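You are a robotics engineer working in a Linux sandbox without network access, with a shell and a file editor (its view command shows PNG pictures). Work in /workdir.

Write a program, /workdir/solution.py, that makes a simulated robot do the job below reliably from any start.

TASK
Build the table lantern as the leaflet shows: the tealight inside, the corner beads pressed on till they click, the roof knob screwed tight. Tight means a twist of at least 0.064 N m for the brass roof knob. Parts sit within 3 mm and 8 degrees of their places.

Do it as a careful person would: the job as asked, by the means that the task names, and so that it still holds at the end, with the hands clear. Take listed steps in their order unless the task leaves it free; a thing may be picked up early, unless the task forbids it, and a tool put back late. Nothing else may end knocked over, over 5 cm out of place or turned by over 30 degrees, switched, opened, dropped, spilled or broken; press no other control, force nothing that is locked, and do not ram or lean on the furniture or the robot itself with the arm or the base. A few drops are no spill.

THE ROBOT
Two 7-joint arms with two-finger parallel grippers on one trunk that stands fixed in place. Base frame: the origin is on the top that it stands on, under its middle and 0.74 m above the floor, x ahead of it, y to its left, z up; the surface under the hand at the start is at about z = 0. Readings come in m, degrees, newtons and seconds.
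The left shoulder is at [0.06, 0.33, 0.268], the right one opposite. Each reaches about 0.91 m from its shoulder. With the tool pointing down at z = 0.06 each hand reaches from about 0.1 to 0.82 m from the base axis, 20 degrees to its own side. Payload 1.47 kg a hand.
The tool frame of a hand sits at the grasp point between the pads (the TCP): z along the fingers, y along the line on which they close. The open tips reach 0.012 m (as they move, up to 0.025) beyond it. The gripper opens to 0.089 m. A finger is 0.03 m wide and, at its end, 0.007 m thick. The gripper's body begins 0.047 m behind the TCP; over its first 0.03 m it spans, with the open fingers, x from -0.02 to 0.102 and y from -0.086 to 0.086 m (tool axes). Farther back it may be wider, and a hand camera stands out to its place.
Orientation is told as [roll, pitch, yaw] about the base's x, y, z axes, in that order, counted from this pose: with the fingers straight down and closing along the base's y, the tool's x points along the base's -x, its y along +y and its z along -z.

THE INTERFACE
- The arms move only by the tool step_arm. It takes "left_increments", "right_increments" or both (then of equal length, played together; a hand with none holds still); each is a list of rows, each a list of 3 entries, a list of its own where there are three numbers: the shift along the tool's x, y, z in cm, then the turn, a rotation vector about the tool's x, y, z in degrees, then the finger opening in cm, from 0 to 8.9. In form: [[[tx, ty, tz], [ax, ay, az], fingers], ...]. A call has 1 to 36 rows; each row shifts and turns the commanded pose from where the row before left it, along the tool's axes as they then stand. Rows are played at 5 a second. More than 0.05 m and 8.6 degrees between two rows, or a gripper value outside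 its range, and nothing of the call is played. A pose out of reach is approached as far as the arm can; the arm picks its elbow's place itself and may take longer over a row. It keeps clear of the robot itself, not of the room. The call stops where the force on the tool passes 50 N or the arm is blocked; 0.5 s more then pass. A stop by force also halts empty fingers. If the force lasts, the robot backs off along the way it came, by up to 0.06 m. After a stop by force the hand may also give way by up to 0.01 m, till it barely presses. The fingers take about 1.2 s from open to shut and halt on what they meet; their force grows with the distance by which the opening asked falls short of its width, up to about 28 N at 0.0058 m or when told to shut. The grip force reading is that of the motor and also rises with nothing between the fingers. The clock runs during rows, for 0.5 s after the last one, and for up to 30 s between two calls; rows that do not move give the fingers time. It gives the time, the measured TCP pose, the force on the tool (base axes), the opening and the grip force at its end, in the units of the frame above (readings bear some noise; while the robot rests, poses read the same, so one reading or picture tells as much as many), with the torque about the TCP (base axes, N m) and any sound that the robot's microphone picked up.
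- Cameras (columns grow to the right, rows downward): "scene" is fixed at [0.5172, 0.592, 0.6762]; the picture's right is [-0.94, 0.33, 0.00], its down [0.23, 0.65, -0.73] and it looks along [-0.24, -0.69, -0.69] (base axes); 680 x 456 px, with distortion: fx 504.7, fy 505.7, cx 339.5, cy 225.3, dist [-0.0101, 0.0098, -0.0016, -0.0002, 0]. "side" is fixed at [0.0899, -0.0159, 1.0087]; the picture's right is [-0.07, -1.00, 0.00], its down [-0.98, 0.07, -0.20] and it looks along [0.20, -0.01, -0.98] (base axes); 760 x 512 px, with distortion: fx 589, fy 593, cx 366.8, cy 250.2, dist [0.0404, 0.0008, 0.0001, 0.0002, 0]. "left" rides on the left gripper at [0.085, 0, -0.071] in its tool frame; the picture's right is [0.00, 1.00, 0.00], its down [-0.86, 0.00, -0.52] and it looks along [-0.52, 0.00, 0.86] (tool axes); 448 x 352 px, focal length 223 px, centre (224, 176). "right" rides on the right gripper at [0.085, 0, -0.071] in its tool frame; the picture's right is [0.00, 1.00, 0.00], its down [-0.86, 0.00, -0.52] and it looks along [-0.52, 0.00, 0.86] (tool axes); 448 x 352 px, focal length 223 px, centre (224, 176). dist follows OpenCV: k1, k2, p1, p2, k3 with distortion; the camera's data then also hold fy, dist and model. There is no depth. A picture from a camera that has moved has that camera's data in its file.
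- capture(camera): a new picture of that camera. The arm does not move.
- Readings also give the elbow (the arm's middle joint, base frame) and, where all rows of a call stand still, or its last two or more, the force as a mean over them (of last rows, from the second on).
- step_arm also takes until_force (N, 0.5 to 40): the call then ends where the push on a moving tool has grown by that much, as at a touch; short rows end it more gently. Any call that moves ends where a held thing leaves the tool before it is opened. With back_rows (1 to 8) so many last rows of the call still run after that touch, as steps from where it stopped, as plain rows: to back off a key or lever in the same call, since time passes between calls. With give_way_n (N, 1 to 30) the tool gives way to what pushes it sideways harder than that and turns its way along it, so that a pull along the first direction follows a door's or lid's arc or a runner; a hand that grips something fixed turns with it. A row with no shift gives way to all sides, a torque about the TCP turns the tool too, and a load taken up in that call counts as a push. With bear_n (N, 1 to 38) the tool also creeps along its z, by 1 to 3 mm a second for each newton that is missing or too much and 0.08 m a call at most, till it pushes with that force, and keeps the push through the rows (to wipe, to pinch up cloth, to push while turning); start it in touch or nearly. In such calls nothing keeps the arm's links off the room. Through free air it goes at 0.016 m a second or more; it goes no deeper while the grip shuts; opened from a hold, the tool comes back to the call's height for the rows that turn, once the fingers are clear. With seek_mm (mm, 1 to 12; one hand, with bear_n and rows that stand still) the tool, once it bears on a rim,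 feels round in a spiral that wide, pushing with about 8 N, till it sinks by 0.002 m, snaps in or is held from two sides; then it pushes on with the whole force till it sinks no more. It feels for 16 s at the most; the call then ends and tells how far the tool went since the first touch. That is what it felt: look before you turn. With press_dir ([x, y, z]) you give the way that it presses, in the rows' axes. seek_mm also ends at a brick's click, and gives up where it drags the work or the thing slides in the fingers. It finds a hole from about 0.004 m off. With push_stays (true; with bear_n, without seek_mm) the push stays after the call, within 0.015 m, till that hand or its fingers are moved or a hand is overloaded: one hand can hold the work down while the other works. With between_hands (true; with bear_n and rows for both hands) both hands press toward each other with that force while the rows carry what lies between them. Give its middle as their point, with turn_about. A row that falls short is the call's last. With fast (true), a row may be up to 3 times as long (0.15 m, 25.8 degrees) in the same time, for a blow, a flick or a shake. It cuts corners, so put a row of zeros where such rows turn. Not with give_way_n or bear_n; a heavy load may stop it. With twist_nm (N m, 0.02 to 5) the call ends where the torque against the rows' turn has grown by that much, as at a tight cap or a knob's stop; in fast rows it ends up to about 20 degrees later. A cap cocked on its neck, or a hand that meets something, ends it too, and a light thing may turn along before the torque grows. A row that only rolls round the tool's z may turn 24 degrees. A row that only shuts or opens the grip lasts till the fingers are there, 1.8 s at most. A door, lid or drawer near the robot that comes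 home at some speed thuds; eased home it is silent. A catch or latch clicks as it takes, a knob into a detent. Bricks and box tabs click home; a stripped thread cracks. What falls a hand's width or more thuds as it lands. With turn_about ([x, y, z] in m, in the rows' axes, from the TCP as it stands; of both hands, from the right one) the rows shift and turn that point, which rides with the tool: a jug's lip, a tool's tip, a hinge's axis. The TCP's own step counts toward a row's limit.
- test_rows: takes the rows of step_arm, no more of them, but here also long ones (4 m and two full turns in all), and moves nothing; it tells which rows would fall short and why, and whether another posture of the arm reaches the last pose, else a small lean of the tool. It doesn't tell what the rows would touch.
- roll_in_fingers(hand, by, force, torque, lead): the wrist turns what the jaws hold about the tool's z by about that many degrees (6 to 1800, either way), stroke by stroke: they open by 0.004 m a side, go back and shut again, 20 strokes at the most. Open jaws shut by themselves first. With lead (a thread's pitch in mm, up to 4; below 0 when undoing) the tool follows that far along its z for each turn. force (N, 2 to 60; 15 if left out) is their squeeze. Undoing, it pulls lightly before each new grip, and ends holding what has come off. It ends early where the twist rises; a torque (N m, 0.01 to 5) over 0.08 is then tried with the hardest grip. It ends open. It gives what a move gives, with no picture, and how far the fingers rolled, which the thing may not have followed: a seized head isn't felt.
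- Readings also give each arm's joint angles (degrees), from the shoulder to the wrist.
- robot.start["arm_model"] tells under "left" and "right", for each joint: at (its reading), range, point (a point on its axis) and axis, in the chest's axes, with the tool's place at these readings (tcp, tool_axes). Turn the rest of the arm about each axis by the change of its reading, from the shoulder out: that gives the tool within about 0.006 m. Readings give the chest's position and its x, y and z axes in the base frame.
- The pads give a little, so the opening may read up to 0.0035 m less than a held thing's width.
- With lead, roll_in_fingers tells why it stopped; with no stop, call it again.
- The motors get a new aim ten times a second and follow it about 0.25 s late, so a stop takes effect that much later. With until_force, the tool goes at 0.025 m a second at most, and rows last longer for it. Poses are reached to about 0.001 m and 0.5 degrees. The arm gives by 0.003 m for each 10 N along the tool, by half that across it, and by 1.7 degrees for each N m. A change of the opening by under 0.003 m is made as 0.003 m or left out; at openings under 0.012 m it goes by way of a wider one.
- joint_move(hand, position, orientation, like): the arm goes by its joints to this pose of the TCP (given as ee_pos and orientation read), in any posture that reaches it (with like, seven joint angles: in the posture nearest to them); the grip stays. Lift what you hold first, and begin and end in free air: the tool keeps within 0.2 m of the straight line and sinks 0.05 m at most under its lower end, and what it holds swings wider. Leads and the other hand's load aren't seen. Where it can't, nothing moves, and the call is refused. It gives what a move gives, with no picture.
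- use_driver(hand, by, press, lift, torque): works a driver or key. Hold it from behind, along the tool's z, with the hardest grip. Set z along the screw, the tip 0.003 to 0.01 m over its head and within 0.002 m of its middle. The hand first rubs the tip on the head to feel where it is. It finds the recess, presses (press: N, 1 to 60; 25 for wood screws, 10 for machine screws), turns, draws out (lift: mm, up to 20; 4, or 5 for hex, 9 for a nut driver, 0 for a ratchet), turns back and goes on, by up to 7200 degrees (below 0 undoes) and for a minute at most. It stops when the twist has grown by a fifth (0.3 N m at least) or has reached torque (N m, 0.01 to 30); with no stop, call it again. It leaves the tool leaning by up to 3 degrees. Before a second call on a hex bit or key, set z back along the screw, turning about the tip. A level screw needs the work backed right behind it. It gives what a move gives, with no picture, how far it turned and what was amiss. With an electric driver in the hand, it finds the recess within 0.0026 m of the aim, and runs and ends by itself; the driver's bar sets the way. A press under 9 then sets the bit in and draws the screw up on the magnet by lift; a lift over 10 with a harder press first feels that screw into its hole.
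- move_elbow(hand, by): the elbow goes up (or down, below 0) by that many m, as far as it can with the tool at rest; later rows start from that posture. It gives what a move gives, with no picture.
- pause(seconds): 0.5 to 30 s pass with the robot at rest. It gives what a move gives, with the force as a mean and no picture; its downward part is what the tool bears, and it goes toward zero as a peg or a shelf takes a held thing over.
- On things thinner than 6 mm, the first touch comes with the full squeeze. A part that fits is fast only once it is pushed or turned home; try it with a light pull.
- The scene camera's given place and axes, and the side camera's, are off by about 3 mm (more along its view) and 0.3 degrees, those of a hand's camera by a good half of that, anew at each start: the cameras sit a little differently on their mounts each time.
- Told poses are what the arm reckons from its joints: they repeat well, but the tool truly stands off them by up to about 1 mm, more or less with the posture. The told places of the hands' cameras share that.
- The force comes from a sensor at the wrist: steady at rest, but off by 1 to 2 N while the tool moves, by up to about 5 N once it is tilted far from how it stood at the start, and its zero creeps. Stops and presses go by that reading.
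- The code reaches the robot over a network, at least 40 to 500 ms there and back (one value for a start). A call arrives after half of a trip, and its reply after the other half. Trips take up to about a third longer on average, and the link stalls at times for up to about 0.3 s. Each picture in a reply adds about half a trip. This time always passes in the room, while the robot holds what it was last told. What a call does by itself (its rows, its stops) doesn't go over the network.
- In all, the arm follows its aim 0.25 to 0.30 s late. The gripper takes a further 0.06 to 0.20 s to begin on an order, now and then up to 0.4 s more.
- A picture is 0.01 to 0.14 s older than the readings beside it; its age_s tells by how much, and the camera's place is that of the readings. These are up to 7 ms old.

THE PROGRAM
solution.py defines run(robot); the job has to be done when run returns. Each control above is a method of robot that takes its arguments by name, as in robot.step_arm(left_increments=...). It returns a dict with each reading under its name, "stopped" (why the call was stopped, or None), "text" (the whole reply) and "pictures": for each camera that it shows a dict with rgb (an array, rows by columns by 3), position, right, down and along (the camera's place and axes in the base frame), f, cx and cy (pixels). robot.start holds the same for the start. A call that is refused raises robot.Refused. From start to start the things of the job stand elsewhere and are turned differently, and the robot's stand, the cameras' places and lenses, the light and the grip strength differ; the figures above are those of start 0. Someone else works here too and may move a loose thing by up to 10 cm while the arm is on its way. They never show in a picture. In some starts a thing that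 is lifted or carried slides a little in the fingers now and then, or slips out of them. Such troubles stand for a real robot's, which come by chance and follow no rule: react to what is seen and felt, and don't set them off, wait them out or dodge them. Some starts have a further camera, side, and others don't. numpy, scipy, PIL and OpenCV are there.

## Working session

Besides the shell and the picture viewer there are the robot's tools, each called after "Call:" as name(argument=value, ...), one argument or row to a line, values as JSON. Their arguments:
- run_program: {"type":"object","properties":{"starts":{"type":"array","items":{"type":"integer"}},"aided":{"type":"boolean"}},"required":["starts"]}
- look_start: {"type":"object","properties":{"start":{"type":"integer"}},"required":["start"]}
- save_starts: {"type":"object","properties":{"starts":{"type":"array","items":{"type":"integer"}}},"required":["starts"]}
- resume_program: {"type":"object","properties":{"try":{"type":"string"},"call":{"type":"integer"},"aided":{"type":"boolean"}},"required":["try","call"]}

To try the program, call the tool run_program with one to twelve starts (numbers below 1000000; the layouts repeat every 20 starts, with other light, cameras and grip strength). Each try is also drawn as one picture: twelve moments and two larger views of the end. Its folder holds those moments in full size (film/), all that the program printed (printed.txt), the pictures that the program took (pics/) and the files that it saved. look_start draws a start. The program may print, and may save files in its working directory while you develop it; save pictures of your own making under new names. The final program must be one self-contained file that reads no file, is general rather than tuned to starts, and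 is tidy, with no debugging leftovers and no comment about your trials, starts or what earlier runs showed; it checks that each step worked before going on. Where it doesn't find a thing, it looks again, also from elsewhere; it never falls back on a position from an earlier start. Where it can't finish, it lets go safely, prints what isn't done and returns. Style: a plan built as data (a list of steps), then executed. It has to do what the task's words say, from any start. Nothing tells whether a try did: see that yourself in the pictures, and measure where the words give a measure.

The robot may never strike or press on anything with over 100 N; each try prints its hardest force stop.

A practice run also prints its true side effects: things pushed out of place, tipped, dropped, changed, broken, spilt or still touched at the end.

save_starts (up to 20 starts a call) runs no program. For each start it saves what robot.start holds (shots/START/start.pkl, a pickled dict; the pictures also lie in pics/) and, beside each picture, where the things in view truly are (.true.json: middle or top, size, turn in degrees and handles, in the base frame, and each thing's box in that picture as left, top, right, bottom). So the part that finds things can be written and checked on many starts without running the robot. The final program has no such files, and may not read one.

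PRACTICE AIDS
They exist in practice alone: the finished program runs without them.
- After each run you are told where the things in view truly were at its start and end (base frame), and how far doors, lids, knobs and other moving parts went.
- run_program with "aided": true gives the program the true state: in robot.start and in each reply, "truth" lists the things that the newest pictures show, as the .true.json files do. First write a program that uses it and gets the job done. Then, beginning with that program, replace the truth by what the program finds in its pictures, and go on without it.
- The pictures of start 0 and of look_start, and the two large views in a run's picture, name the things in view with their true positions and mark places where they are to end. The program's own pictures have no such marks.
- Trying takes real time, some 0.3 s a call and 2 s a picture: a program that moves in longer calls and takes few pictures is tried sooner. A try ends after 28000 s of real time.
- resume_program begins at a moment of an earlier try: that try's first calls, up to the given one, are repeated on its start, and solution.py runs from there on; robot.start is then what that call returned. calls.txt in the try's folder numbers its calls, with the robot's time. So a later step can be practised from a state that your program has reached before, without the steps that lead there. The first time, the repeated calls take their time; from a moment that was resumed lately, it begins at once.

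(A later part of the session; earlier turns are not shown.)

```bash
cd /workdir && cat src/g_job.py
```

```text
# ---------------------------------------------------------------- the work

HOVER, GENTLY, GUARD, MOUNT_SPREAD = 100.0, 4.0, 6.0, 1.7
SURVEY = {"left": (130, -100), "right": (-20, -250, -480)}
NUDGES = ((0, 0), (0, 0), (.9, 0), (-.9, 0), (0, .9), (0, -.9), (0, 0))
TIGHT = .064


class Job:
    """The robot at the bench. One hand works while the other waits at its side."""

    def __init__(self, robot):
        self.hands = [Hand(robot, side) for side in ("right", "left")]
        self.bench = Bench()

    @property
    def hand(self):
        return self.hands[0]

    @property
    def held(self):
        return self.hand.held

    # ------------------------------------------------ moving

    def go(self, *way, **options):
        """Moves all the way; the last stretch gets a second try, as the arm drifts and feels touches that are none."""
        hand = self.hand
        stopped = hand.move(*way, **options)
        if way and (stopped and "until_force" in options or not stopped and not hand.pose.near(way[-1], 3, 1.5)):
            self.check_grip()
            stopped = hand.move(way[-1], **options)
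        self.check_grip()
        if stopped or (way and not hand.pose.near(way[-1], 4, 2)):
            raise Trouble(stopped or "the arm fell short")

    def check_grip(self):
        if self.held and self.hand.width < self.held.grip.width - 2:
            raise Trouble(f"the {self.held.kind.name} has left the fingers")

    def aloft(self, pose):
        """A pose raised to the height of travel; a load goes no higher than it needs to clear the lantern."""
        height = TRAVEL
        if self.held:
            hanging = pose.p[2] - heights(placed(self.held.solid, pose))[0].min()
            height = heights(solid_of(self.bench.built))[1].max() + 22 + max(hanging, tip_reach(0))
        return pose.at_height(max(pose.p[2], height))

    def route(self, goal):
        """The way up, across and round the shoulder to a pose over the goal; a slim load goes round the lantern."""
        hand, obstacles, lantern = self.hand, self.bench.solid(), self.bench.lantern
        load = np.concatenate([gripper(hand.grip), solid_of([self.held] if self.held else [])])
        start, end = self.aloft(hand.aim), self.aloft(goal)
        a, b = (hand.polar(pose, hand.wrist(pose)) for pose in (start, end))
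        bearing, height = np.clip((a[1] + b[1]) / 2, -50, 50), max(a[2], b[2])
        middle = [hand.from_polar(min((a[0] + b[0]) / 2, 380), bearing, height, c[3] + bearing - c[1], *c[4:])
                  for c in (a, (a + b) / 2, b)]
        ways = [[start, end]] if abs(a[1] - b[1]) < 40 else []
        ways += [[start, middle[1], end], [start, middle[0], middle[2], end]]
        slim = self.held and self.held.grip.width <= POST.grip.width
        if slim:
            sides = [hand.from_polar(norm(out[:2]), heading(out), height, b[3] + heading(out) - b[1], *b[4:])
                     for out in lantern.at(on_ring(140, 0, 8)) - hand.shoulder]
            sides = [side for side in sides if effort(hand, side, hand.grip, obstacles) < 15]
            ways += [[*way[:-1], side, end] for way in ways[:2] for side in sides]

        def merit(way):
            poses = [pose for pose in hand.path(way, 24) if pose.p[2] >= min(start.p[2], end.p[2]) - 1]
            over = sum(max(0, 110 - norm((pose.p - lantern.p)[:2])) for pose in poses) if slim else 0
            return min([20] + [room_for(pose, load, obstacles) for pose in poses]) - over / 40 - len(poses) / 20

        return max(ways, key=merit)

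    def reaches(self, goal):
        """Asks the robot whether the hand can get to a pose; if not, it is left out of all plans."""
        if not self.hand.reaches(self.route(goal) + [goal]):
            self.hand.barred.append(goal)
        return goal not in self.hand.barred

    def travel(self, goal, grip=None):
        """Goes to a pose, and down to it with care."""
        hand, grip = self.hand, None if self.held else grip
        if not hand.aim.at_height(0).near(goal.at_height(0), 15, 10):
            start, *way = self.route(goal)
            self.go(start)
            self.go(*way, grip=grip)
            if hand.elbow[2] < 400 and hand.margin(way[-1]) > 60:
                hand.do("move_elbow", by=.3)
                self.go(way[-1])
        self.go(goal, grip=grip, **({"until_force": GUARD} if goal.p[2] < hand.aim.p[2] - 1 else {}))

    def rise(self):
        """Goes up to the height of travel, by a step aside where the other arm is in the way."""
        hand = self.hand
        top, aside = hand.aim.at_height(max(hand.aim.p[2], TRAVEL)), vec(25, 25 * hand.sign, 0)
        hand.move(top, until_force=25)
        if hand.pose.p[2] < top.p[2] - 10:
            hand.move(hand.aim.shifted(aside), top.shifted(aside), until_force=GUARD)

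    def park(self):
        self.travel(tool_down(140, 640 * self.hand.sign, LOOKOUT, 160 * self.hand.sign))

    def use(self, hand):
        if hand is not self.hand:
            self.park()
            self.hands.reverse()

    # ------------------------------------------------ looking

    def look_from(self, pose):
        """A picture from a pose, or from as near to it as the hand gets."""
        with contextlib.suppress(Trouble):
            self.travel(pose, OPEN)
        return self.hand.look()

    def survey(self, variant=0):
        """Pictures of the whole table; each variant is taken from other places."""
        x, turn = ((320, 0), (230, 30), (400, -30))[variant]
        views = []
        for hand in list(self.hands):
            self.use(hand)
            views += [self.look_from(tool_down(x, y, LOOKOUT, (90 + turn) * hand.sign)) for y in SURVEY[hand.side]]
        self.bench.views = views
        return views

    def look_over(self, place):
        """Pictures of a place from high above, from two sides."""
        for wrist in (-60, 60):
            yield self.look_from(self.hand.over(place, 308, wrist))

    def outlooks(self, last_seen=None):
        """Sets of pictures: round where a thing was last seen, then of the whole table from ever other places."""
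        if last_seen is not None:
            yield list(self.look_over(last_seen))
        for variant in (1, 2, 0):
            yield self.survey(variant)

    def look_round(self, part):
        """Close pictures of a part from all sides, by the hand that has most of them in reach."""
        bench, middle = self.bench, part.pose.at(part.kind.middle)
        obstacles, top = np.concatenate([bench.solid(), part.solid]), heights(part.solid)[1].max()
        offsets = ((60, 75), (60, 120), (0, 120), (-60, 120), (0, 200))[not part.kind.radius:]

        def places(hand):
            for wrist in (-130, -45, 45, 130):
                over = hand.over(middle, top, wrist, radii=(0, np.inf))
                poses = [over.nudged((back, 0, -height, 0, 0, 0)) for back, height in offsets]
                yield [pose for pose in poses
                       if effort(hand, pose, OPEN, obstacles) < 60 and not bench.clutter(pose, OPEN, 115)]

        self.use(max(self.hands, key=lambda hand: sum(min(len(poses), 2) for poses in places(hand))))
        for poses in places(self.hand):
            if pose := next(filter(self.reaches, poses), None):
                yield self.look_from(pose)

    def search_stock(self, kind):
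        """Looks from other places for a thing that the first survey has missed."""
        for views in self.outlooks():
            for part in self.bench.find(kind, views):
                return part
        raise GiveUp(f"the {kind.name} is nowhere to be seen")

    def search(self, kind, last_seen, seats=()):
        """Finds a part wherever it has got to, and makes sure of it from close by."""
        bench = self.bench
        for views in self.outlooks(last_seen):
            if part := bench.locate(kind, views, .35, seats):
                close = list(self.look_round(part))
                if part := bench.locate(kind, close if len(close) > 1 else views, .5, seats, part.pose):
                    return part
        raise GiveUp(f"the {kind.name} is nowhere to be seen")

    def search_lantern(self):
        """Finds the lantern anew, by its base or by its frame, not far from where it was."""
        before = self.bench.lantern
        for views in self.outlooks(before.p):
            guesses = [upright(*pose.p[:2], 0, before.yaw + wrap(pose.yaw - before.yaw, 90))
                       for kind in (BASE, replace(FRAME, rest=POST_TOP)) for pose, _ in candidates(kind, views, 6)
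                       if norm((pose.p - before.p)[:2]) < 220]
            with contextlib.suppress(Missing):
                return self.measure_lantern(views, guesses, 0 if self.hand.mount.any() else MOUNT_SPREAD)
        raise GiveUp("the lantern is nowhere to be seen")

    def measure(self, part, view, doubt):
        """Puts a loose part's pose right from a close picture. With no doubt, a faint trace of it is enough."""
        kind, askew, blinds = part.kind, part.pose.lean > 0, grown(self.bench.solid(without=part)[1:], -.6)
        edges = kind.edges_at(part.pose)
        shifts, turns = (0, -doubt, doubt) if doubt and not askew else (0,), kind.stances[:1 if askew else None]
        spread = (1, 1, 1, .5, .5, .5) if askew else (3, 3, .2, kind.lean, .3, 4)
        pose, share = max((fit(edges, part.pose.nudged((x, y, 0, *turn)), [view], spread, (5, 3, 2, 1.5), blinds)
                           for x in shifts for y in shifts for turn in turns), key=lambda result: result[1])
        if share < .4:
            if (share > .2 and not doubt) or hidden(part.pose.at(kind.body), view.camera.p, blinds).mean() > .6:
                return
            raise Missing(part)
        if kind is POST and pose.inverse().at(view.camera.p)[2] > 150:
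            pose = pose @ upright(0, 0, 0, groove_turn(view, pose, trust=0 if doubt else .15))
        part.pose = kind.levelled(pose) if askew else standing(kind, pose).at_height(part.pose.p[2])

    def measure_lantern(self, views, guesses=(), mount_spread=0):
        bench = self.bench
        held = [Part(self.held.kind, self.hand.pose @ self.held.pose)] if self.held else []
        blinds = np.concatenate([FIXTURES[1:], solid_of(bench.loose), grown(solid_of(held), 1)])
        spread = (3, 3, .6, .15, .15, 2)
        pose, share = max((fit(bench.lantern_edges, guess, views, spread, reaches, blinds, mount_spread)
                           for guess in (standing(BASE, bench.lantern), *guesses)
                           for reaches in ((4, 3, 2, 1.5), (12, 8, 5, 3, 2, 1.5))), key=lambda result: result[1])
        if share < .5:
            raise Missing(bench.built[0])
        bench.lantern = pose
< truncated lines 244-394 >
...d = Load(part.kind, taken, None, grip, taken, grip == part.kind.grip and part.hole is None)

    def let_go(self, back=45 * UP):
        self.hand.held = None
        self.go(grip=self.hand.width + 17)
        self.go(self.hand.aim.shifted(back), until_force=GUARD)

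    def hand_over(self, step):
        """Has the other hand take the held part in the grip in which it is fitted; tells whether that can be done."""
        (giver, taker), load = self.hands, self.held
        while True:
            cost, give, take = best_meeting(self.bench, giver, taker, load, self.bench.lantern @ step.seat)
            if cost == np.inf:
                return False
            if not taker.reaches([take]):
                taker.barred.append(take)
            elif self.reaches(give):
                break
        self.travel(give)
        part = Part(load.kind, giver.pose @ load.pose)
        self.hands.reverse()
        try:
            self.hover(part, load.kind.grip, take)
            self.grasp(part, load.kind.grip, take)
            self.hands.reverse()
        finally:
            self.let_go(-90 * self.hand.aim.R[:, 2])
            self.use(self.hands[1])
        return True

    def lower(self, goal, force=GENTLY):
        """Lowers the held part till it touches, a ball so slowly that it stays put between the pads.

        Gives how far the part then is above where the goal puts it.
        """
        self.hand.move(goal.shifted(-12 * UP), until_force=force, shift=.9 if self.held.kind.radius else 4.5)
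        self.check_grip()
        return self.hand.pose.p[2] - goal.p[2]

    def seating(self, step):
        """The tool's pose that brings the held part to its seat, or None."""
        bench, held = self.bench, self.held
        cost, goal = best_seating(self.hand, held.kind, held.pose.inverse(), bench.lantern @ step.seat, bench.solid())
        return goal if cost < np.inf and held.ready else None

    def set_down(self, spot):
        """Puts the held part down at a pose."""
        self.travel((spot @ self.held.pose.inverse()).shifted(30 * UP))
        self.measure_held(self.hand.look())
        goal = spot @ self.held.pose.inverse()
        self.travel(goal.shifted(15 * UP))
        self.lower(goal)
        self.bench.loose.append(Part(self.held.kind, spot))
        self.let_go()

    def put_aside(self, step):
        """Puts the held part where it can be taken up again for its step; a panel goes back into its slot."""
        bench, held, stance, options = self.bench, self.held, Pose(), []
        lying = held.grip in held.kind.spares
        if held.kind.motif and not lying:
            cost, tool = best_seating(self.hand, held.kind, held.pose.inverse(), bench.homes[held.kind], bench.solid())
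            if cost < np.inf:
                return self.set_down(tool @ held.pose)
        if lying:
            stance = min((held.kind.turned(Pose(-held.kind.middle), turn) for turn in on_ring(90, 0, 4)),
                         key=lambda pose: tilt_of(pose @ held.pose.inverse()))
        body = stance.at(held.kind.body)
        stance, radius = stance.shifted((1.5 - body[:, 2].min()) * UP), np.linalg.norm(body[:, :2], axis=1).max()
        hold = (stance @ held.pose.inverse()).shifted(held.grip.under * UP)
        onward = best_relay if lying else best_carry
        for spot, room in bench.free_spots()[:150:3]:
            if room <= min(radius + 12, 55) or len(options) == 5:
                break
            cost, there = least((effort(self.hand, there @ hold, held.grip.opening, bench.solid()), there @ stance)
                                for there in twins(BEAD, Pose(spot)))
            if cost < 30 and self.reaches(there @ held.pose.inverse()):
                way = onward(bench, self.hands, Part(held.kind, there), bench.lantern @ step.seat)
                options.append((cost + min(way[0], 600), there))
        if not options:
            raise GiveUp(f"there is no room to put the {held.kind.name} down")
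        self.set_down(least(options)[1])

    def bring(self, step):
        """Gets the step's part into its seat, by way of the other hand or the table if need be."""
        for _ in range(5):
            if not (self.held or self.take(step)):
                return
            while goal := self.seating(step):
                if self.reaches(goal):
                    return self.insert(step, goal)
            held = self.held
            if not (held.grip in held.kind.spares and self.hand_over(step)):
                self.put_aside(step)
                if not held.ready:
                    self.retrieve(step.kind, self.bench.loose.pop().pose.p)
        raise Trouble(f"found no grip on the {step.kind.name} that gets it to its place")

    def line_up(self, step, goal):
        """Hovers over the seat and measures it and the held part; gives the tool's pose that seats the part."""
        bench, above = self.bench, (step.entry - step.seat.p[2] + 22) * UP
        hosts = [part for part in bench.built if part.kind is step.host and norm((part.pose.p - step.seat.p)[:2]) < 60]
        for _ in range(3):
            self.travel(goal.shifted(above))
            view, planned = self.hand.look(), goal @ self.held.pose
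            self.measure_held(view)
            self.measure_lantern([view])
            where = bench.lantern
            if hosts:
                blinds = np.concatenate([grown(bench.solid()[1:], -.6), grown(placed(self.held.solid, view.tool), 1)])
                edges = edges_of(hosts, bench.built)
                pose, share = fit(edges, where, [view], (.6, .6, .1, 0, 0, .5), (3, 2, 1.5), blinds)
                where = pose if share > .5 else where
            seat = where @ step.seat
            turn = wrap(seat.yaw - planned.yaw, step.kind.symmetry) if step.kind.symmetry else 0
            goal, before = upright(*seat.p, planned.yaw + turn) @ self.held.pose.inverse(), goal
            if effort(self.hand, goal, self.held.grip.opening, bench.solid()) == np.inf:
                raise Trouble(f"the {step.kind.name} has to be turned or taken anew")
            if goal.near(before, 4, 2):
                break
        return goal

    def insert(self, step, goal):
        """Lowers the held part into its seat; where it lands on a rim, lifts it and tries again."""
        depth = step.entry - step.seat.p[2]
        for nudge in NUDGES:
            goal = self.line_up(step, goal).shifted(rz(self.hand.pose.yaw) @ (*nudge, 0))
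            self.go(goal.shifted((depth + 5) * UP), until_force=GUARD)
            left = self.lower(goal)
            if 2 < left < depth - 3 and not step.kind.radius:
                left = self.lower(goal, 2 * GENTLY)
            if left <= step.slack:
                return
            self.go(goal.shifted((depth + 22) * UP), until_force=20)
        self.held.ready = False
        raise Trouble(f"the {step.kind.name} does not go in")

    def press(self, part):
        """Presses a bead with the shut fingers until it clicks, with a fresh start where it jams."""
        hand = self.hand
        for nudge in NUDGES[1:5]:
            top = self.bench.lantern.at(part.pose.p + BEAD_HEIGHT * UP)
            goal = tool_down(*(top + (*nudge, tip_reach(0))), hand.aim.yaw)
            self.travel(goal.shifted(25 * UP), grip=0)
            hand.move(goal.shifted(-3 * UP), until_force=GENTLY, shift=4.5)
            if hand.pose.p[2] < goal.p[2] - 2:
                self.bench.built.remove(part)
                raise Missing(Part(BEAD, self.bench.lantern @ part.pose))
            for force in (12, 20, 29, 38):
                hand.move(rest=8, bear_n=force, give_way_n=2)
                if "snap" in hand.heard or (force > 12 and hand.pose.p[2] > goal.p[2] + 3):
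                    break
            hand.move(rest=3, bear_n=1, give_way_n=2)
            hand.move(hand.aim.shifted(30 * UP))
            if "snap" in hand.heard:
                return
            self.measure_lantern([hand.look()])
        raise Trouble("the bead did not click")

    def tighten(self):
        """Turns the knob on in small steps while bearing on it; gives the most twist that it has held."""
        hand = self.hand
        hand.move(grip=KNOB.grip.opening, rest=4)
        idle, most = hand.twist, 0
        hand.move(grip=0)
        for _ in range(10):
            hand.move(hand.aim.nudged((0, 0, 0, 0, 0, 2.5)), rest=4, bear_n=GENTLY)
            most = max(most, hand.twist - idle)
            if most > 1.45 * TIGHT:
                break
        hand.move(grip=KNOB.grip.opening)
        return most

    # ------------------------------------------------ the steps

    def take_stock(self, step):
        """Finds the base and the laid-out parts."""
        bench = self.bench
        for hand in self.hands:
            hand.move(hand.aim.at_height(LOOKOUT))
        self.use(self.hands[1])
        views = self.survey()
        bench.lantern = (bench.find(BASE, views) or [self.search_stock(BASE)])[0].pose
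        bench.lantern = upright(*bench.lantern.p, wrap(bench.lantern.yaw, 90))
        for kind, count in STOCK:
            bench.loose += bench.find(kind, views, count)
        if not any(part.kind is RACK for part in bench.loose):
            bench.loose.append(self.search_stock(RACK))
        bench.loose += list(bench.implied())

    def calibrate(self, step):
        """Learns how each hand's camera is mounted by looking at the base from all round."""
        for hand in list(self.hands):
            self.use(hand)
            views = [self.look_from(hand.over(self.bench.lantern.p, height, wrist))
                     for height, wrist in ((TRAVEL, -135), (ROD_TOP + 45, -45), (TRAVEL, 45), (ROD_TOP + 45, 135))]
            self.measure_lantern(views, mount_spread=MOUNT_SPREAD)

    def seated(self, step):
        return next((part for part in self.bench.built if part.pose is step.seat), None)

    def fit_part(self, step):
        if not self.seated(step):
            self.bring(step)
            self.bench.built.append(Part(step.kind, step.seat))
            self.let_go()
            if not step.kind.radius:
                self.check_seat()

    def press_on(self, step):
        self.fit_part(step)
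        if "snap" not in self.hand.heard:
            self.measure_lantern([self.hand.look()])
            self.press(self.seated(step))

    def screw_on(self, step):
        """Sets the knob on its stud and turns it until it is tight."""
        self.bring(step)
        hand, self.hand.held = self.hand, None
        for _ in range(6):
            if hand.do("roll_in_fingers", by=720, force=20, torque=.08, lead=.7) and self.tighten() > 1.3 * TIGHT:
                self.bench.built.append(Part(KNOB, step.seat))
                hand.move(hand.aim.shifted(45 * UP))
                return
        raise Trouble("the knob does not get tight")

    def stand_back(self, step):
        self.park()

    # ------------------------------------------------ when a step goes wrong

    def recover(self, step, trouble):
        """Gets the hand clear and finds what has been dropped or moved."""
        hand, bench = self.hand, self.bench
        lost = trouble.part if isinstance(trouble, Missing) else None
        if self.held and hand.width < self.held.grip.width - 2:
            lost, hand.held = Part(self.held.kind, hand.pose @ self.held.pose), None
        if not self.held:
            hand.move(grip=min(hand.width + 14, OPEN))
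        self.rise()
        if lost and lost.kind is BASE:
            self.search_lantern()
        elif lost and not self.held:
            over_seat = lost not in bench.loose and norm((lost.pose.p - bench.lantern.at(step.seat.p))[:2]) < 30
            bench.loose = [part for part in bench.loose if part is not lost]
            self.retrieve(step.kind, lost.pose.p, [step.seat] * over_seat)
        elif isinstance(trouble, Crowded):
            self.make_room(step, trouble.parts)

    def leave_off(self, step):
        """Puts back what the hand holds and draws the hand away."""
        if self.held and self.hand.width > self.held.grip.width - 2:
            self.put_aside(step)
        self.hand.held = None
        self.hand.move(grip=min(self.hand.width + 14, OPEN))
        self.rise()
        self.park()


# ---------------------------------------------------------------- the plan

@dataclass
class Step:
    """The seat is in the lantern's frame. At entry the part's underside passes the first rim that it can land on,
    and within slack of its seat it is home. The host is the sort of part that it goes into."""
    name: str
    action: Callable
    kind: Kind = None
    seat: Pose = None
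    entry: float = 0
    slack: float = 2
    host: Kind = None


STOCK = ((LEAFLET, 1), (RACK, 1), (FRAME, 1), (ROOF, 1), (RED, 1), (GREEN, 1), (BLUE, 1), (YELLOW, 1),
         (DISH, 1), (TEALIGHT, 1), (KNOB, 1), (BEAD, 4))
SIDES = ((BLUE, 0), (GREEN, 270), (YELLOW, 180), (RED, 90))

PLAN = [
    Step("find the parts", Job.take_stock),
    Step("calibrate the hands' cameras", Job.calibrate),
    Step("dish into the base", Job.fit_part, DISH, upright(0, 0, 14), entry=BASE_TOP),
    Step("tealight into the dish", Job.fit_part, TEALIGHT, upright(0, 0, 16), entry=28, slack=4, host=DISH),
    *[Step(f"post {k + 1} onto its rod", Job.fit_part, POST, upright(*corner, 14, 90 * k), entry=ROD_TOP, slack=8)
      for k, corner in enumerate(CORNERS)],
    *[Step(f"{kind.name} between its posts", Job.fit_part, kind, upright(0, 0, 0, turn) @ upright(0, ROD, BASE_TOP),
           entry=POST_TOP, slack=8, host=POST) for kind, turn in SIDES],
    Step("frame onto the rods", Job.fit_part, FRAME, upright(0, 0, POST_TOP), entry=ROD_TOP),
    *[Step(f"bead {k + 1} pressed on till it clicks", Job.press_on, BEAD, upright(*corner, 123), entry=ROD_TOP, slack=4)
      for k, corner in enumerate(CORNERS)],
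    Step("roof onto the frame", Job.fit_part, ROOF, upright(0, 0, 116), entry=123, slack=2.5, host=FRAME),
    Step("knob screwed tight", Job.screw_on, KNOB, upright(0, 0, 170.3), entry=174, slack=1.5, host=ROOF),
    Step("hands clear", Job.stand_back),
]
TRIES = 10


def attempt(job, step, failures):
    """Does a step, and again after each trouble; tells whether it is done."""
    trouble = None
    for _ in range(TRIES):
        try:
            if trouble:
                job.recover(step, trouble)
            step.action(job, step)
            return True
        except failures as error:
            print(f"{step.name}: {error}")
            trouble = error
            if isinstance(error, GiveUp):
                break
    return False


def run(robot):
    job, failures = Job(robot), (Trouble, robot.Refused)
    for number, step in enumerate(PLAN):
        if not attempt(job, step, failures):
            print("Not done: " + "; ".join(step.name for step in PLAN[number:]))
            attempt(job, replace(step, name="let go", action=Job.leave_off), failures)
            return
    print("The lantern is built.")
```

```bash
cd /workdir && ls && cat bs.py && python bs.py 042,043 knob
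```

```text
att.py
bs.py
dbg.py
dev.py
drops.pkl
ds.py
e1.py
e10.py
e11.py
e12.py
e13.py
e14.py
e15.py
e16.py
e17.py
e2.py
e3.py
e4.py
e5.py
e6.py
e7.py
e8.py
e9.py
ed.py
ed1.py
geo.py
grooves.pkl
hs.py
lg.sh
lib0.py
lint.py
loc_035.pkl
loc_036.pkl
loc_037.pkl
m1.py
m1b.py
m1c.py
mk.sh
mkloc.py
mkx.sh
mont.py
o1.txt
o2.txt
pics
pv.py
q.sh
qq.sh
runs
shots
sl.py
solution.py
src
src_038
src_040
src_041
src_042
src_043
start0
t.py
t1.py
t10.py
t11.py
t12.py
t13.py
t14.py
t15.py
t16.py
t17.py
t18.py
t19.py
t2.py
t20.py
t21.py
t22.py
t23.py
t24.py
t25.py
t26.py
t27.py
t28.py
t29.py
t3.py
t30.py
t31.py
t32.py
t33.py
t34.py
t35.py
t36.py
t37.py
t38.py
t4.py
t40.py
t41.py
t42.py
t43.py
t44.py
t45.py
t46.py
t47.py
t48.py
t49.py
t5.py
t50.py
t51.py
t52.py
t53.py
t54.py
t55.py
t56.py
t6.py
t7.py
t8.py
t9.py
tb.sh
tl.sh
tr.py
tw.py
v
vis.py
x0.py
x1.py
x2.py
x3.py
x4.py
import glob,re,sys,collections
rows=[]
for d in sorted(sum((glob.glob(f'runs/{r}_*') for r in sys.argv[1].split(',')),[])):
    cur=None;step=''
    for l in open(d+'/log.txt'):
        if '==' in l: step=l.split('== ')[1]
        if not step.startswith(sys.argv[2]): cur=None;continue
        m=re.search(r"choose.*tilt (\d+)/\d+ w",l)
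        if m: cur=[d[5:].replace('_start',':'),l.split()[0],int(m[1]),[]];rows.append(cur)
        elif cur:
            m=re.search(r"lower (\S+)",l)
            if m: cur[3].append(m[1]+('*' if '8.0)' in l else ''))
            if 'snap' in l: cur[3].append('S')
            if 'set_down' in l: cur[3].append('D')
            if '!!' in l: cur[3].append('!'+l.strip()[-10:])
rows=[r for r in rows if r[3]]
c=collections.Counter()
for r in rows:
    plain=len(r[3])<=2 and r[3][0][0]!='!' and r[3][0]!='FAIL' and float(r[3][0])<2 and 'D' not in r[3]
    if plain: c[r[2]]+=1
    else: print(r[0],r[1],'tilt',r[2],*r[3])
print('plain',dict(c))
042:105 962 tilt 0 !he fingers
042:124 908 tilt 0 !ere it was
043:102 1004 tilt 0 !ere it was
043:107 770 tilt 20 0.0 D
043:107 876 tilt 0 1.9 2.3 2.2 1.9 2.3 7.0 2.3 ! not go in D !e tool got D !e tool got D !e tool got D !e tool got D !e tool got D !e tool got D !e tool got D !e tool got D !e tool got !ands clear D !e tool got D !e tool got D !e tool got D !he fingers !to be seen
043:111 1145 tilt 30 0.5 D
043:115 887 tilt 0 !ere it was
043:115 965 tilt 20 0.7 D
plain {0: 23}
```

```bash
cd /workdir && for d in runs/04[123]_*; do echo -n "$d: "; awk '/== knob/{f=1} f' $d/log.txt | grep -o "lower [-0-9.]*" | tr '\n' ' '; echo; done; cat q.sh qq.sh
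```

```text
runs/041_start104: 
runs/041_start77: 
runs/041_start80: lower 0.4 
runs/041_start83: 
runs/041_start84: 
runs/041_start85: lower 0.9 
runs/041_start86: lower 1.1 
runs/041_start87: lower -0.2 lower 1.0 
runs/041_start88: lower -0.3 lower 0.6 
runs/041_start89: lower -0.4 
runs/041_start90: lower 0.9 
runs/041_start91: lower -0.1 lower 1.0 
runs/042_start101: lower 0.3 
runs/042_start103: lower 1.0 
runs/042_start105: lower 1.4 
runs/042_start124: lower 1.1 
runs/042_start92: lower 0.6 
runs/042_start93: lower 0.9 
runs/042_start94: lower 1.0 
runs/042_start95: lower 0.9 
runs/042_start96: lower 0.9 
runs/042_start97: lower 0.9 
runs/042_start98: lower 1.3 
runs/042_start99: lower 0.3 
runs/043_start100: lower 0.5 
runs/043_start102: lower 1.5 
runs/043_start106: lower 0.7 
runs/043_start107: lower 0.0 lower 1.9 lower 2.3 lower 2.2 lower 1.9 lower 2.3 lower 7.0 lower 2.3 
runs/043_start108: lower 0.8 
runs/043_start109: lower 0.7 
runs/043_start110: lower 1.1 
runs/043_start111: lower 0.5 lower 0.7 
runs/043_start112: lower 0.7 
runs/043_start113: lower 1.5 
runs/043_start114: lower 0.9 
runs/043_start115: lower 0.7 lower 1.6 lower 1.2 
#!/bin/bash
# q.sh RUN START t0 t1 : terse log
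awk -v a=$3 -v b=$4 '$1>=a && $1<=b' runs/$1_start$2/log.txt | grep -v "N$\| find \|host shift\|LOW ELB\|do move_el\| == " | sed 's/the force on the tool changed.*/TOUCH/; s/; the commanded pose.*//; s/  */ /g; s/(first [0-9.]*)//; s/ cpu.*//; s/ look \([0-9]*\) .*/ #\1/; s/!! [^:]*:/!!/; s/\[ /[/g; s/share /s/' | tr -d "'(," | awk '{ if ($2 ~ /^#/) printf "%s ", $2; else print $0}' | cut -c1-${5:-190}
#!/bin/bash
# qq.sh RUN START t0 t1 : very terse
./q.sh $1 $2 $3 $4 | grep -v "lantern \[\| part \|seat \[\|held \[" | sed 's/#[0-9]* //g; s/ y\[[^]]*\]//; s/ panel//; s/ off .*//; s/text stops so far[^|]*| //; s/\(\.[0-9]\)[0-9] /\1 /g'
```

```bash
cd /workdir && sed -n 240,398p src/g_job.py
```

```text
                return
        bench.built.pop()
        raise Missing(Part(kind, seat))

    # ------------------------------------------------ handling

    def choose(self, step, parts):
        """Picks the hand that best fetches one of the parts, a fallen one first; gives part, grip and hold."""
        bench, hands, seat = self.bench, self.hands, self.bench.lantern @ step.seat
        for _ in range(40):
            options = []
            for part in parts:
                if part.kind is POST and part.pose.lean > 60:
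                    part.pose = handier_end(bench, hands, part)
                cost, *way = best_carry(bench, hands, part, seat)
                relay = cost == np.inf or part.pose.lean > 60
                if relay and seat_effort(bench, hands, part.kind, step.seat, part) < np.inf:
                    cost, *way = best_relay(bench, hands, part, seat)
                options += [((part.pose.lean == 0, relay, cost), part, *way)] if cost < np.inf else []
            if not options:
                break
            (_, relay, _), part, hand, grip, hold = least(options)
            self.use(hand)
            goal = best_seating(hand, part.kind, hold, seat, bench.solid(without=part))[1]
            if self.reaches(part.pose @ hold) and (relay or self.reaches(goal)):
                return part, grip, hold
        raise Crowded(parts)

    def make_room(self, step, parts):
        """Slides the lantern aside, by a rod or a part of it, till a part and its seat are within reach."""
        bench, options = self.bench, []
        self.survey()
        shift = clearing_shift(bench, self.hands, parts, step.seat)
        others = np.concatenate([FIXTURES, solid_of(bench.loose)])
        for handle in [part for part in bench.built if part.kind.symmetry and shift is not None]:
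            for hand, hold in itertools.product(self.hands, holds(handle, replace(handle.kind.grip, tilts=(0,)))):
                tool, opening = bench.lantern @ handle.pose @ hold, handle.kind.grip.opening
                cost = (effort(hand, tool, opening, bench.solid()) + effort(hand, tool.shifted(shift), opening, others)
                        + 20 * abs(tool.R[:, 0] @ shift) / norm(shift))
                options += [(cost, hand, opening, handle.pose @ hold)] if cost < np.inf else []
        if not options:
            raise GiveUp("moving the lantern does not bring it within reach")
        _, hand, opening, hold = least(options)
        self.use(hand)
        self.travel((bench.lantern @ hold).shifted(70 * UP), opening)
        self.measure_lantern([hand.look()])
        self.go(bench.lantern @ hold, until_force=GENTLY)
        self.go(grip=0)
        start = hand.pose
        hand.move(hand.aim.shifted(shift), until_force=15)
        bench.lantern = bench.lantern.shifted((hand.pose.p - start.p) * (1, 1, 0))
        self.go(grip=opening)
        self.go(hand.aim.shifted(70 * UP), until_force=GUARD)
        self.measure_lantern([hand.look()])

    def retrieve(self, kind, last_seen=None, seats=()):
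        """Finds a part anew. A ball whose hole shows is rolled under the finger tips, as between two rails."""
        part = self.search(kind, last_seen, seats)
        for _ in range(5):
            if part.hole is None or not (stroke := best_stroke(self.bench, self.hand, part)):
                break
            hand, (start, end) = self.hand, stroke
            self.travel(start.shifted(15 * UP), RAILS * kind.radius)
            hand.move(start.shifted(-4 * UP), until_force=GENTLY, shift=4.5)
            start = hand.pose.shifted(-1.3 * UP)
            hand.move(start, end.at_height(start.p[2]), until_force=15, shift=4)
            self.go(hand.aim.shifted(30 * UP))
            part = self.search(kind, (start.p + end.p) / 2)
        self.bench.loose.append(part)

    def take(self, step):
        """Picks up a part for the step; tells whether it did, as a ball that sits on its pin is only gripped."""
        bench, kind = self.bench, step.kind
        if not any(part.kind is kind for part in bench.loose):
            self.retrieve(kind)
        parts = [part for part in bench.loose if part.kind is kind]
        for _ in range(4):
            part, grip, hold = self.choose(step, parts)
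            parts, tool = [part], part.pose @ hold
            self.hover(part, grip, tool)
            if tool.near(part.pose @ hold, 12, 8):
                break
        self.grasp(part, grip, tool)
        bench.loose.remove(part)
        bench.homes.setdefault(kind, standing(kind, part.pose))
        if kind.radius and self.held.ready and norm(part.pose.p - bench.lantern.at(step.seat.p)) < 6:
            return False
        self.go(self.hand.aim.shifted(25 * way_out(tool)), until_force=20)
        self.go(self.aloft(self.hand.aim))
        return True

    @contextlib.contextmanager
    def heading_for(self, tool):
        """If the hand meets something on its way to a pose, that pose is left out of all plans."""
        self.hand.barred.append(tool)
        yield
        self.hand.barred.remove(tool)

    def hover(self, part, grip, tool):
        with self.heading_for(tool):
            self.travel(tool.shifted(HOVER * way_out(tool)), grip.opening)
        self.measure(part, self.hand.look(), doubt=4)

    def grasp(self, part, grip, tool):
        """Goes down to a part, takes a last look and shuts the fingers on it."""
        hand, out, by_edges = self.hand, way_out(tool), grip.opening == OPEN
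        tool = part.pose @ nearest_hold(part, grip, tool)
        with self.heading_for(tool):
            self.travel(tool.shifted(HOVER * out))
            self.go(tool.shifted(8 * by_edges * out), until_force=GENTLY)
        self.measure(part, hand.look(), doubt=0)
        hold = nearest_hold(part, grip, tool)
        tool = part.pose @ hold
        if by_edges:
            hand.move(tool.shifted(6 * out), tool.shifted(-3 * out), until_force=2.5, shift=2)
        elif not hand.pose.near(tool, 1.3, .8):
            self.go(tool, until_force=GENTLY)
        hand.move(grip=(grip.width - 6) * by_edges)
        if abs(hand.width - grip.width) > 2:
            raise Missing(part)
        miss = hand.pose.inverse() @ tool
        taken = Pose(miss.p * (1, 0, 1), rot(turn_of(miss.R) * (0, 1, 0))) @ hold.inverse()
        hand.heard = self.hands[1].heard = ""
        hand.held = Load(part.kind, taken, None, grip, taken, grip == part.kind.grip and part.hole is None)

    def let_go(self, back=45 * UP):
        self.hand.held = None
        self.go(grip=self.hand.width + 17)
        self.go(self.hand.aim.shifted(back), until_force=GUARD)

    def hand_over(self, step):
        """Has the other hand take the held part in the grip in which it is fitted; tells whether that can be done."""
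        (giver, taker), load = self.hands, self.held
        while True:
            cost, give, take = best_meeting(self.bench, giver, taker, load, self.bench.lantern @ step.seat)
            if cost == np.inf:
                return False
            if not taker.reaches([take]):
                taker.barred.append(take)
            elif self.reaches(give):
                break
        self.travel(give)
        part = Part(load.kind, giver.pose @ load.pose)
        self.hands.reverse()
        try:
            self.hover(part, load.kind.grip, take)
            self.grasp(part, load.kind.grip, take)
            self.hands.reverse()
        finally:
            self.let_go(-90 * self.hand.aim.R[:, 2])
            self.use(self.hands[1])
        return True

    def lower(self, goal, force=GENTLY):
        """Lowers the held part till it touches, a ball so slowly that it stays put between the pads.

        Gives how far the part then is above where the goal puts it.
        """
        self.hand.move(goal.shifted(-12 * UP), until_force=force, shift=.9 if self.held.kind.radius else 4.5)
```

```bash
cd /workdir && ./q.sh 043 107 760 1020 230; echo; ./q.sh 043 115 1000 1200 230 | tail -40
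```

```text
#80  762 held [0.36 0.02 -0.65 0.11 0.06 -0.02] s0.86  
 762 lantern [352.06 34.25 0.52 0.07 0.02 -1.33] s0.87  
 766 lower 0.1 off [-0.14 -0.1 ] F [-0.8 -0.2 0.4] ) stop
#81  770 seat [0.91] 
 770 choose r knob c[240.7 14.9 8.8] lean 0 z[0. 0. 1.] y[-0. 1. 0.]  tilt 20/20 w20)
#82  780 part knob [-0.64 -1.46 0. ] s1.00  
#83  786 part knob [1.24 0.21 0. ] s0.86  
#84  805 held [0.2 -0.28 -0.52 0. 0. -0. ] s1.00  
 811 lower 0.0 off [-0.21 -0.32] F [-0.4 -0.4 0.2] ) stop
 815 set_down [200. -140. 0. 0. 0. -30.] 
#85 #86  825 locate 2 knob c[199.2 -140.4 9.3] lean 0 z[0. 0. 1.] y[0. 1. 0.] s1.00 
#87 #88 #89 #90  876 locate 4 knob c[199. -140. 9.6] lean 0 z[0. 0. 1.] y[0. 1. 0.] s0.93 
 876 choose r knob c[199. -140. 9.6] lean 0 z[0. 0. 1.] y[0. 1. 0.]  tilt 0/0 w20)
#91  887 part knob [0.14 0.08 0. ] s1.00  
#92  893 part knob [0.09 -0.11 0. ] s0.82  
#93  903 held [0.09 0.12 -0.94 -0. 0. -0. ] s1.00  
 903 lantern [352.28 33.96 0.4 -0.03 0.12 -1.13] s0.86  
 908 lower 1.9 off [-0.14 0.21] F [-0.3 -1.0 0.5] ) stop
#94  910 held [-0.02 0.01 -0.19 0. -0. 0. ] s0.96  
 910 lantern [352.3 34.07 0.15 0.03 0.04 -1.15] s0.74  
 914 lower 2.3 off [0.13 0.08] F [-0.7 -0.7 0.5] ) stop
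#95  917 held [-0.01 -0.09 0.18 0. 0. 0. ] s0.96  
 917 lantern [352.3 34.43 0.06 0.06 0.04 -1.21] s0.77  
 922 lower 2.2 off [0.31 0.13] F [-0.3 -1.0 0.6] ) stop
#96  924 held [0.01 0.01 -0.07 0. 0. 0. ] s0.93  
 924 lantern [352.29 34.4 0.57 -0.04 -0.06 -1.38] s0.75  
 928 lower 1.9 off [-0.03 0.29] F [-0.3 -1.1 0.5] ) stop
#97  931 held [-0.01 0.21 -0.19 -0. -0. 0. ] s0.96  
 931 lantern [352.19 34.51 0.34 -0.02 0.07 -1.17] s0.74  
 935 lower 2.3 off [0.71 0.18] F [-0.5 -0.9 0.3] ) stop
#98  938 held [0.06 -0.45 0.26 0. 0. 0. ] s0.96  
 938 lantern [352.39 34.47 0.3 -0.02 0.11 -1.12] s0.77  
 941 lower 7.0 off [0.63 0.25] F [-0.9 -1.4 0.2] ) stop
#99  943 held [-0.06 0.25 -0.09 0. 0. -0. ] s0.96  
 943 lantern [352.16 35.27 0.11 0.01 0.04 -0.76] s0.72  
 948 lower 2.3 off [0.07 0.32] F [-0.6 -1.0 0.4] ) stop
 949 !! the knob does not go in
 964 set_down [200. -140. 0. 0. 0. 30.] FAIL
 964 !! stopped in row 1 right hand): TOUCH
 983 set_down [200. -140. 0. 0. 0. 30.] FAIL
 983 !! stopped in row 1 right hand): TOUCH
 1002 set_down [200. -140. 0. 0. 0. 60.] FAIL
 1002 !! stopped in row 1 right hand): TOUCH

 1005 lower 0.7 off [0.59 -0.59] F [0.2 0.2 0.1] ) stop
 1008 set_down [320. -400. 0. 0. 0. -30.] 
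#103 #104  1024 locate 2 knob c[321.7 -399.3 8.9] lean 0 z[0. 0. 1.] y[0. 1. 0.] s0.89 
#105 #106 #107 #108  1069 locate 4 knob c[321.2 -399.3 9.2] lean 0 z[0. 0. 1.] y[0. 1. 0.] s0.96 
 1069 choose r knob c[321.2 -399.3 9.2] lean 0 z[0. 0. 1.] y[0. 1. 0.]  tilt 0/0 w20)
#109  1081 part knob [0.05 -0. 0. ] s0.89  
#110  1086 part knob [-0.39 -0.02 0. ] s0.75  
#111  1097 held [0.23 0.06 -0.12 0. 0. -0. ] s1.00  
 1097 lantern [342.57 -34.82 0.13 0.03 0.15 -3.92] s0.95  
 1101 lower 1.6 off [0. 0.01] F [0.0 -0.4 0.1] ) stop
#112  1104 held [0.03 -0.16 0.2 -0. -0. 0. ] s0.93  
 1104 lantern [342.95 -34.69 0.32 0.02 0.17 -3.92] s0.84  
 1108 lower 1.2 off [0.29 0.32] F [0.0 -0.3 0.4] ) stop
 1158 text fingers rolled: 720.0 | strokes: 6
 1158 do roll_in_fingers [342.6 -33.8 197.4] w 29.6
```

```bash
cd /workdir && sed -n 196,243p src/g_job.py; grep -n "KNOB" src/d_parts.py src/e_find.py src/f_bench.py; grep -n "ROOF" src/d_parts.py
```

```text
                return
            raise Missing(part)
        if kind is POST and pose.inverse().at(view.camera.p)[2] > 150:
            pose = pose @ upright(0, 0, 0, groove_turn(view, pose, trust=0 if doubt else .15))
        part.pose = kind.levelled(pose) if askew else standing(kind, pose).at_height(part.pose.p[2])

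    def measure_lantern(self, views, guesses=(), mount_spread=0):
        bench = self.bench
        held = [Part(self.held.kind, self.hand.pose @ self.held.pose)] if self.held else []
        blinds = np.concatenate([FIXTURES[1:], solid_of(bench.loose), grown(solid_of(held), 1)])
        spread = (3, 3, .6, .15, .15, 2)
        pose, share = max((fit(bench.lantern_edges, guess, views, spread, reaches, blinds, mount_spread)
                           for guess in (standing(BASE, bench.lantern), *guesses)
                           for reaches in ((4, 3, 2, 1.5), (12, 8, 5, 3, 2, 1.5))), key=lambda result: result[1])
        if share < .5:
            raise Missing(bench.built[0])
        bench.lantern = pose

    def measure_held(self, view):
        """Finds how the part lies between the pads, where it may have slid down or swung since it was taken."""
        kind, pads = self.held.kind, upright(*view.tool.at((0, 0, PAD)), view.tool.yaw)
        part = pads.inverse() @ view.tool @ self.held.taken

        def edges(eye):
            return placed(kind.edges_anywhere(part.inverse().at(eye)), part)

        spread = vec(.6, .4, 2, .2 * kind.swing, kind.swing, .25 * kind.swing)
        pads = fit(edges, pads, [view], spread * (0, 1, 0, 1, 0, 1), (2.5, 1.5))[0]
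        samples = edges(pads.inverse().at(view.camera.p))
        slips = [vec(0, 0, -slide, 0, swing, 0) for slide in range(-3, int(self.held.grip.play) + 1)
                 for swing in np.unique(np.linspace(-3.5, 3.5, 15) * kind.swing)]
        slip = max(slips, key=lambda slip: view.agreement(placed(samples, pads.nudged(slip)))
                   - .003 * abs(slip).sum() - .02 * np.count_nonzero(slip))
        pose, share = fit(edges, pads.nudged(slip), [view], spread, (2.5, 2, 1.5))
        if share > .4:
            self.held.pose = view.tool.inverse() @ pose @ part

    def check_seat(self):
        """Looks whether the part that was built in last is in its place, if need be from high above as well."""
        bench, kind = self.bench, self.bench.built[-1].kind
        seat = bench.lantern @ bench.built[-1].pose
        blinds = grown(placed(solid_of(bench.built[:-1]), bench.lantern), -.6)
        for view in itertools.chain([self.hand.look()], self.look_over(seat.p)):
            if fit(kind.edges_anywhere, seat, [view], (1, 1, .5, .3, .3, 1.5), blinds=blinds)[1] > .5:
                return
        bench.built.pop()
        raise Missing(Part(kind, seat))

src/d_parts.py:174:KNOB = Kind("knob", column(9.5, (0, 17.5)), lambda eye: ball(eye, vec(0, 0, 8), 9.6, BRASSY),
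170:ROOF = Kind("roof", np.concatenate([around(box((-47, 47), (-35, 35), (0, 10)), 2), slab(34, (10, 20)),
```

```bash
cd /workdir && cat pv.py | head -30; ls runs/043_start107/ runs/043_start107/film; ls runs/043_start107/pics | tail -12; grep -n "" runs/043_start107/calls.txt | awk -F: '{print $2$3$4}' | awk '$0 ~ /9[0-4][0-9]\.[0-9]/' | tail -50 | cut -c1-160
```

```text
# pv.py RUN start:i,j start:k ... [cols scale]
from dbg import *
import sys
ims=[];lab=[];cols,scale=3,1
for a in sys.argv[2:]:
    if ':' in a:
        s,ii=a.split(':');R=recs(f'{sys.argv[1]}_start{s}')
        for i in eval('['+ii+']'): ims.append(R[i]['rgb'][:,:,::-1].copy());lab.append(f'{s}:{i}')
    else: cols,scale=eval(a)
mont(ims,'v/a.png',cols,scale,lab)
runs/043_start107/:
calls.txt
film
film.png
log.txt
moves.pkl
pics
printed.txt
solution.py
views00.pkl
views01.pkl

runs/043_start107/film:
00_0s.png
01_48s.png
02_99s.png
03_143s.png
04_202s.png
05_294s.png
06_462s.png
07_634s.png
08_786s.png
09_926s.png
10_1159s.png
11_1297s.png
802_right.json
802_right.png
806_right.json
806_right.png
810_right.json
810_right.png
814_right.json
814_right.png
824_left.json
824_left.png
828_left.json
828_left.png
546 901.4 s step_arm
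547 903.0 s step_arm
548 903.1 s capture
549 904.7 s step_arm
550 907.5 s step_arm
551 909.1 s step_arm
552 909.9 s step_arm
553 910.0 s capture
554 911.6 s step_arm
555 914.4 s step_arm
556 916.0 s step_arm
557 916.8 s step_arm
558 917.1 s capture
559 918.6 s step_arm
560 921.5 s step_arm
561 923.1 s step_arm
562 923.9 s step_arm
563 924.0 s capture
564 925.5 s step_arm
565 928.5 s step_arm
566 930.0 s step_arm
567 930.9 s step_arm
568 931.0 s capture
569 932.6 s step_arm
570 935.4 s step_arm
571 936.9 s step_arm
572 937.8 s step_arm
573 937.9 s capture
574 939.4 s step_arm
575 941.1 s step_arm
576 942.5 s step_arm
577 943.3 s step_arm
578 943.4 s capture
579 945.0 s step_arm
580 947.8 s step_arm
581 949.3 s step_arm
```

```bash
cd /workdir && python pv.py 043 107:93,95,98,99,100,101 3,1.3
```

```text
(no output)
```

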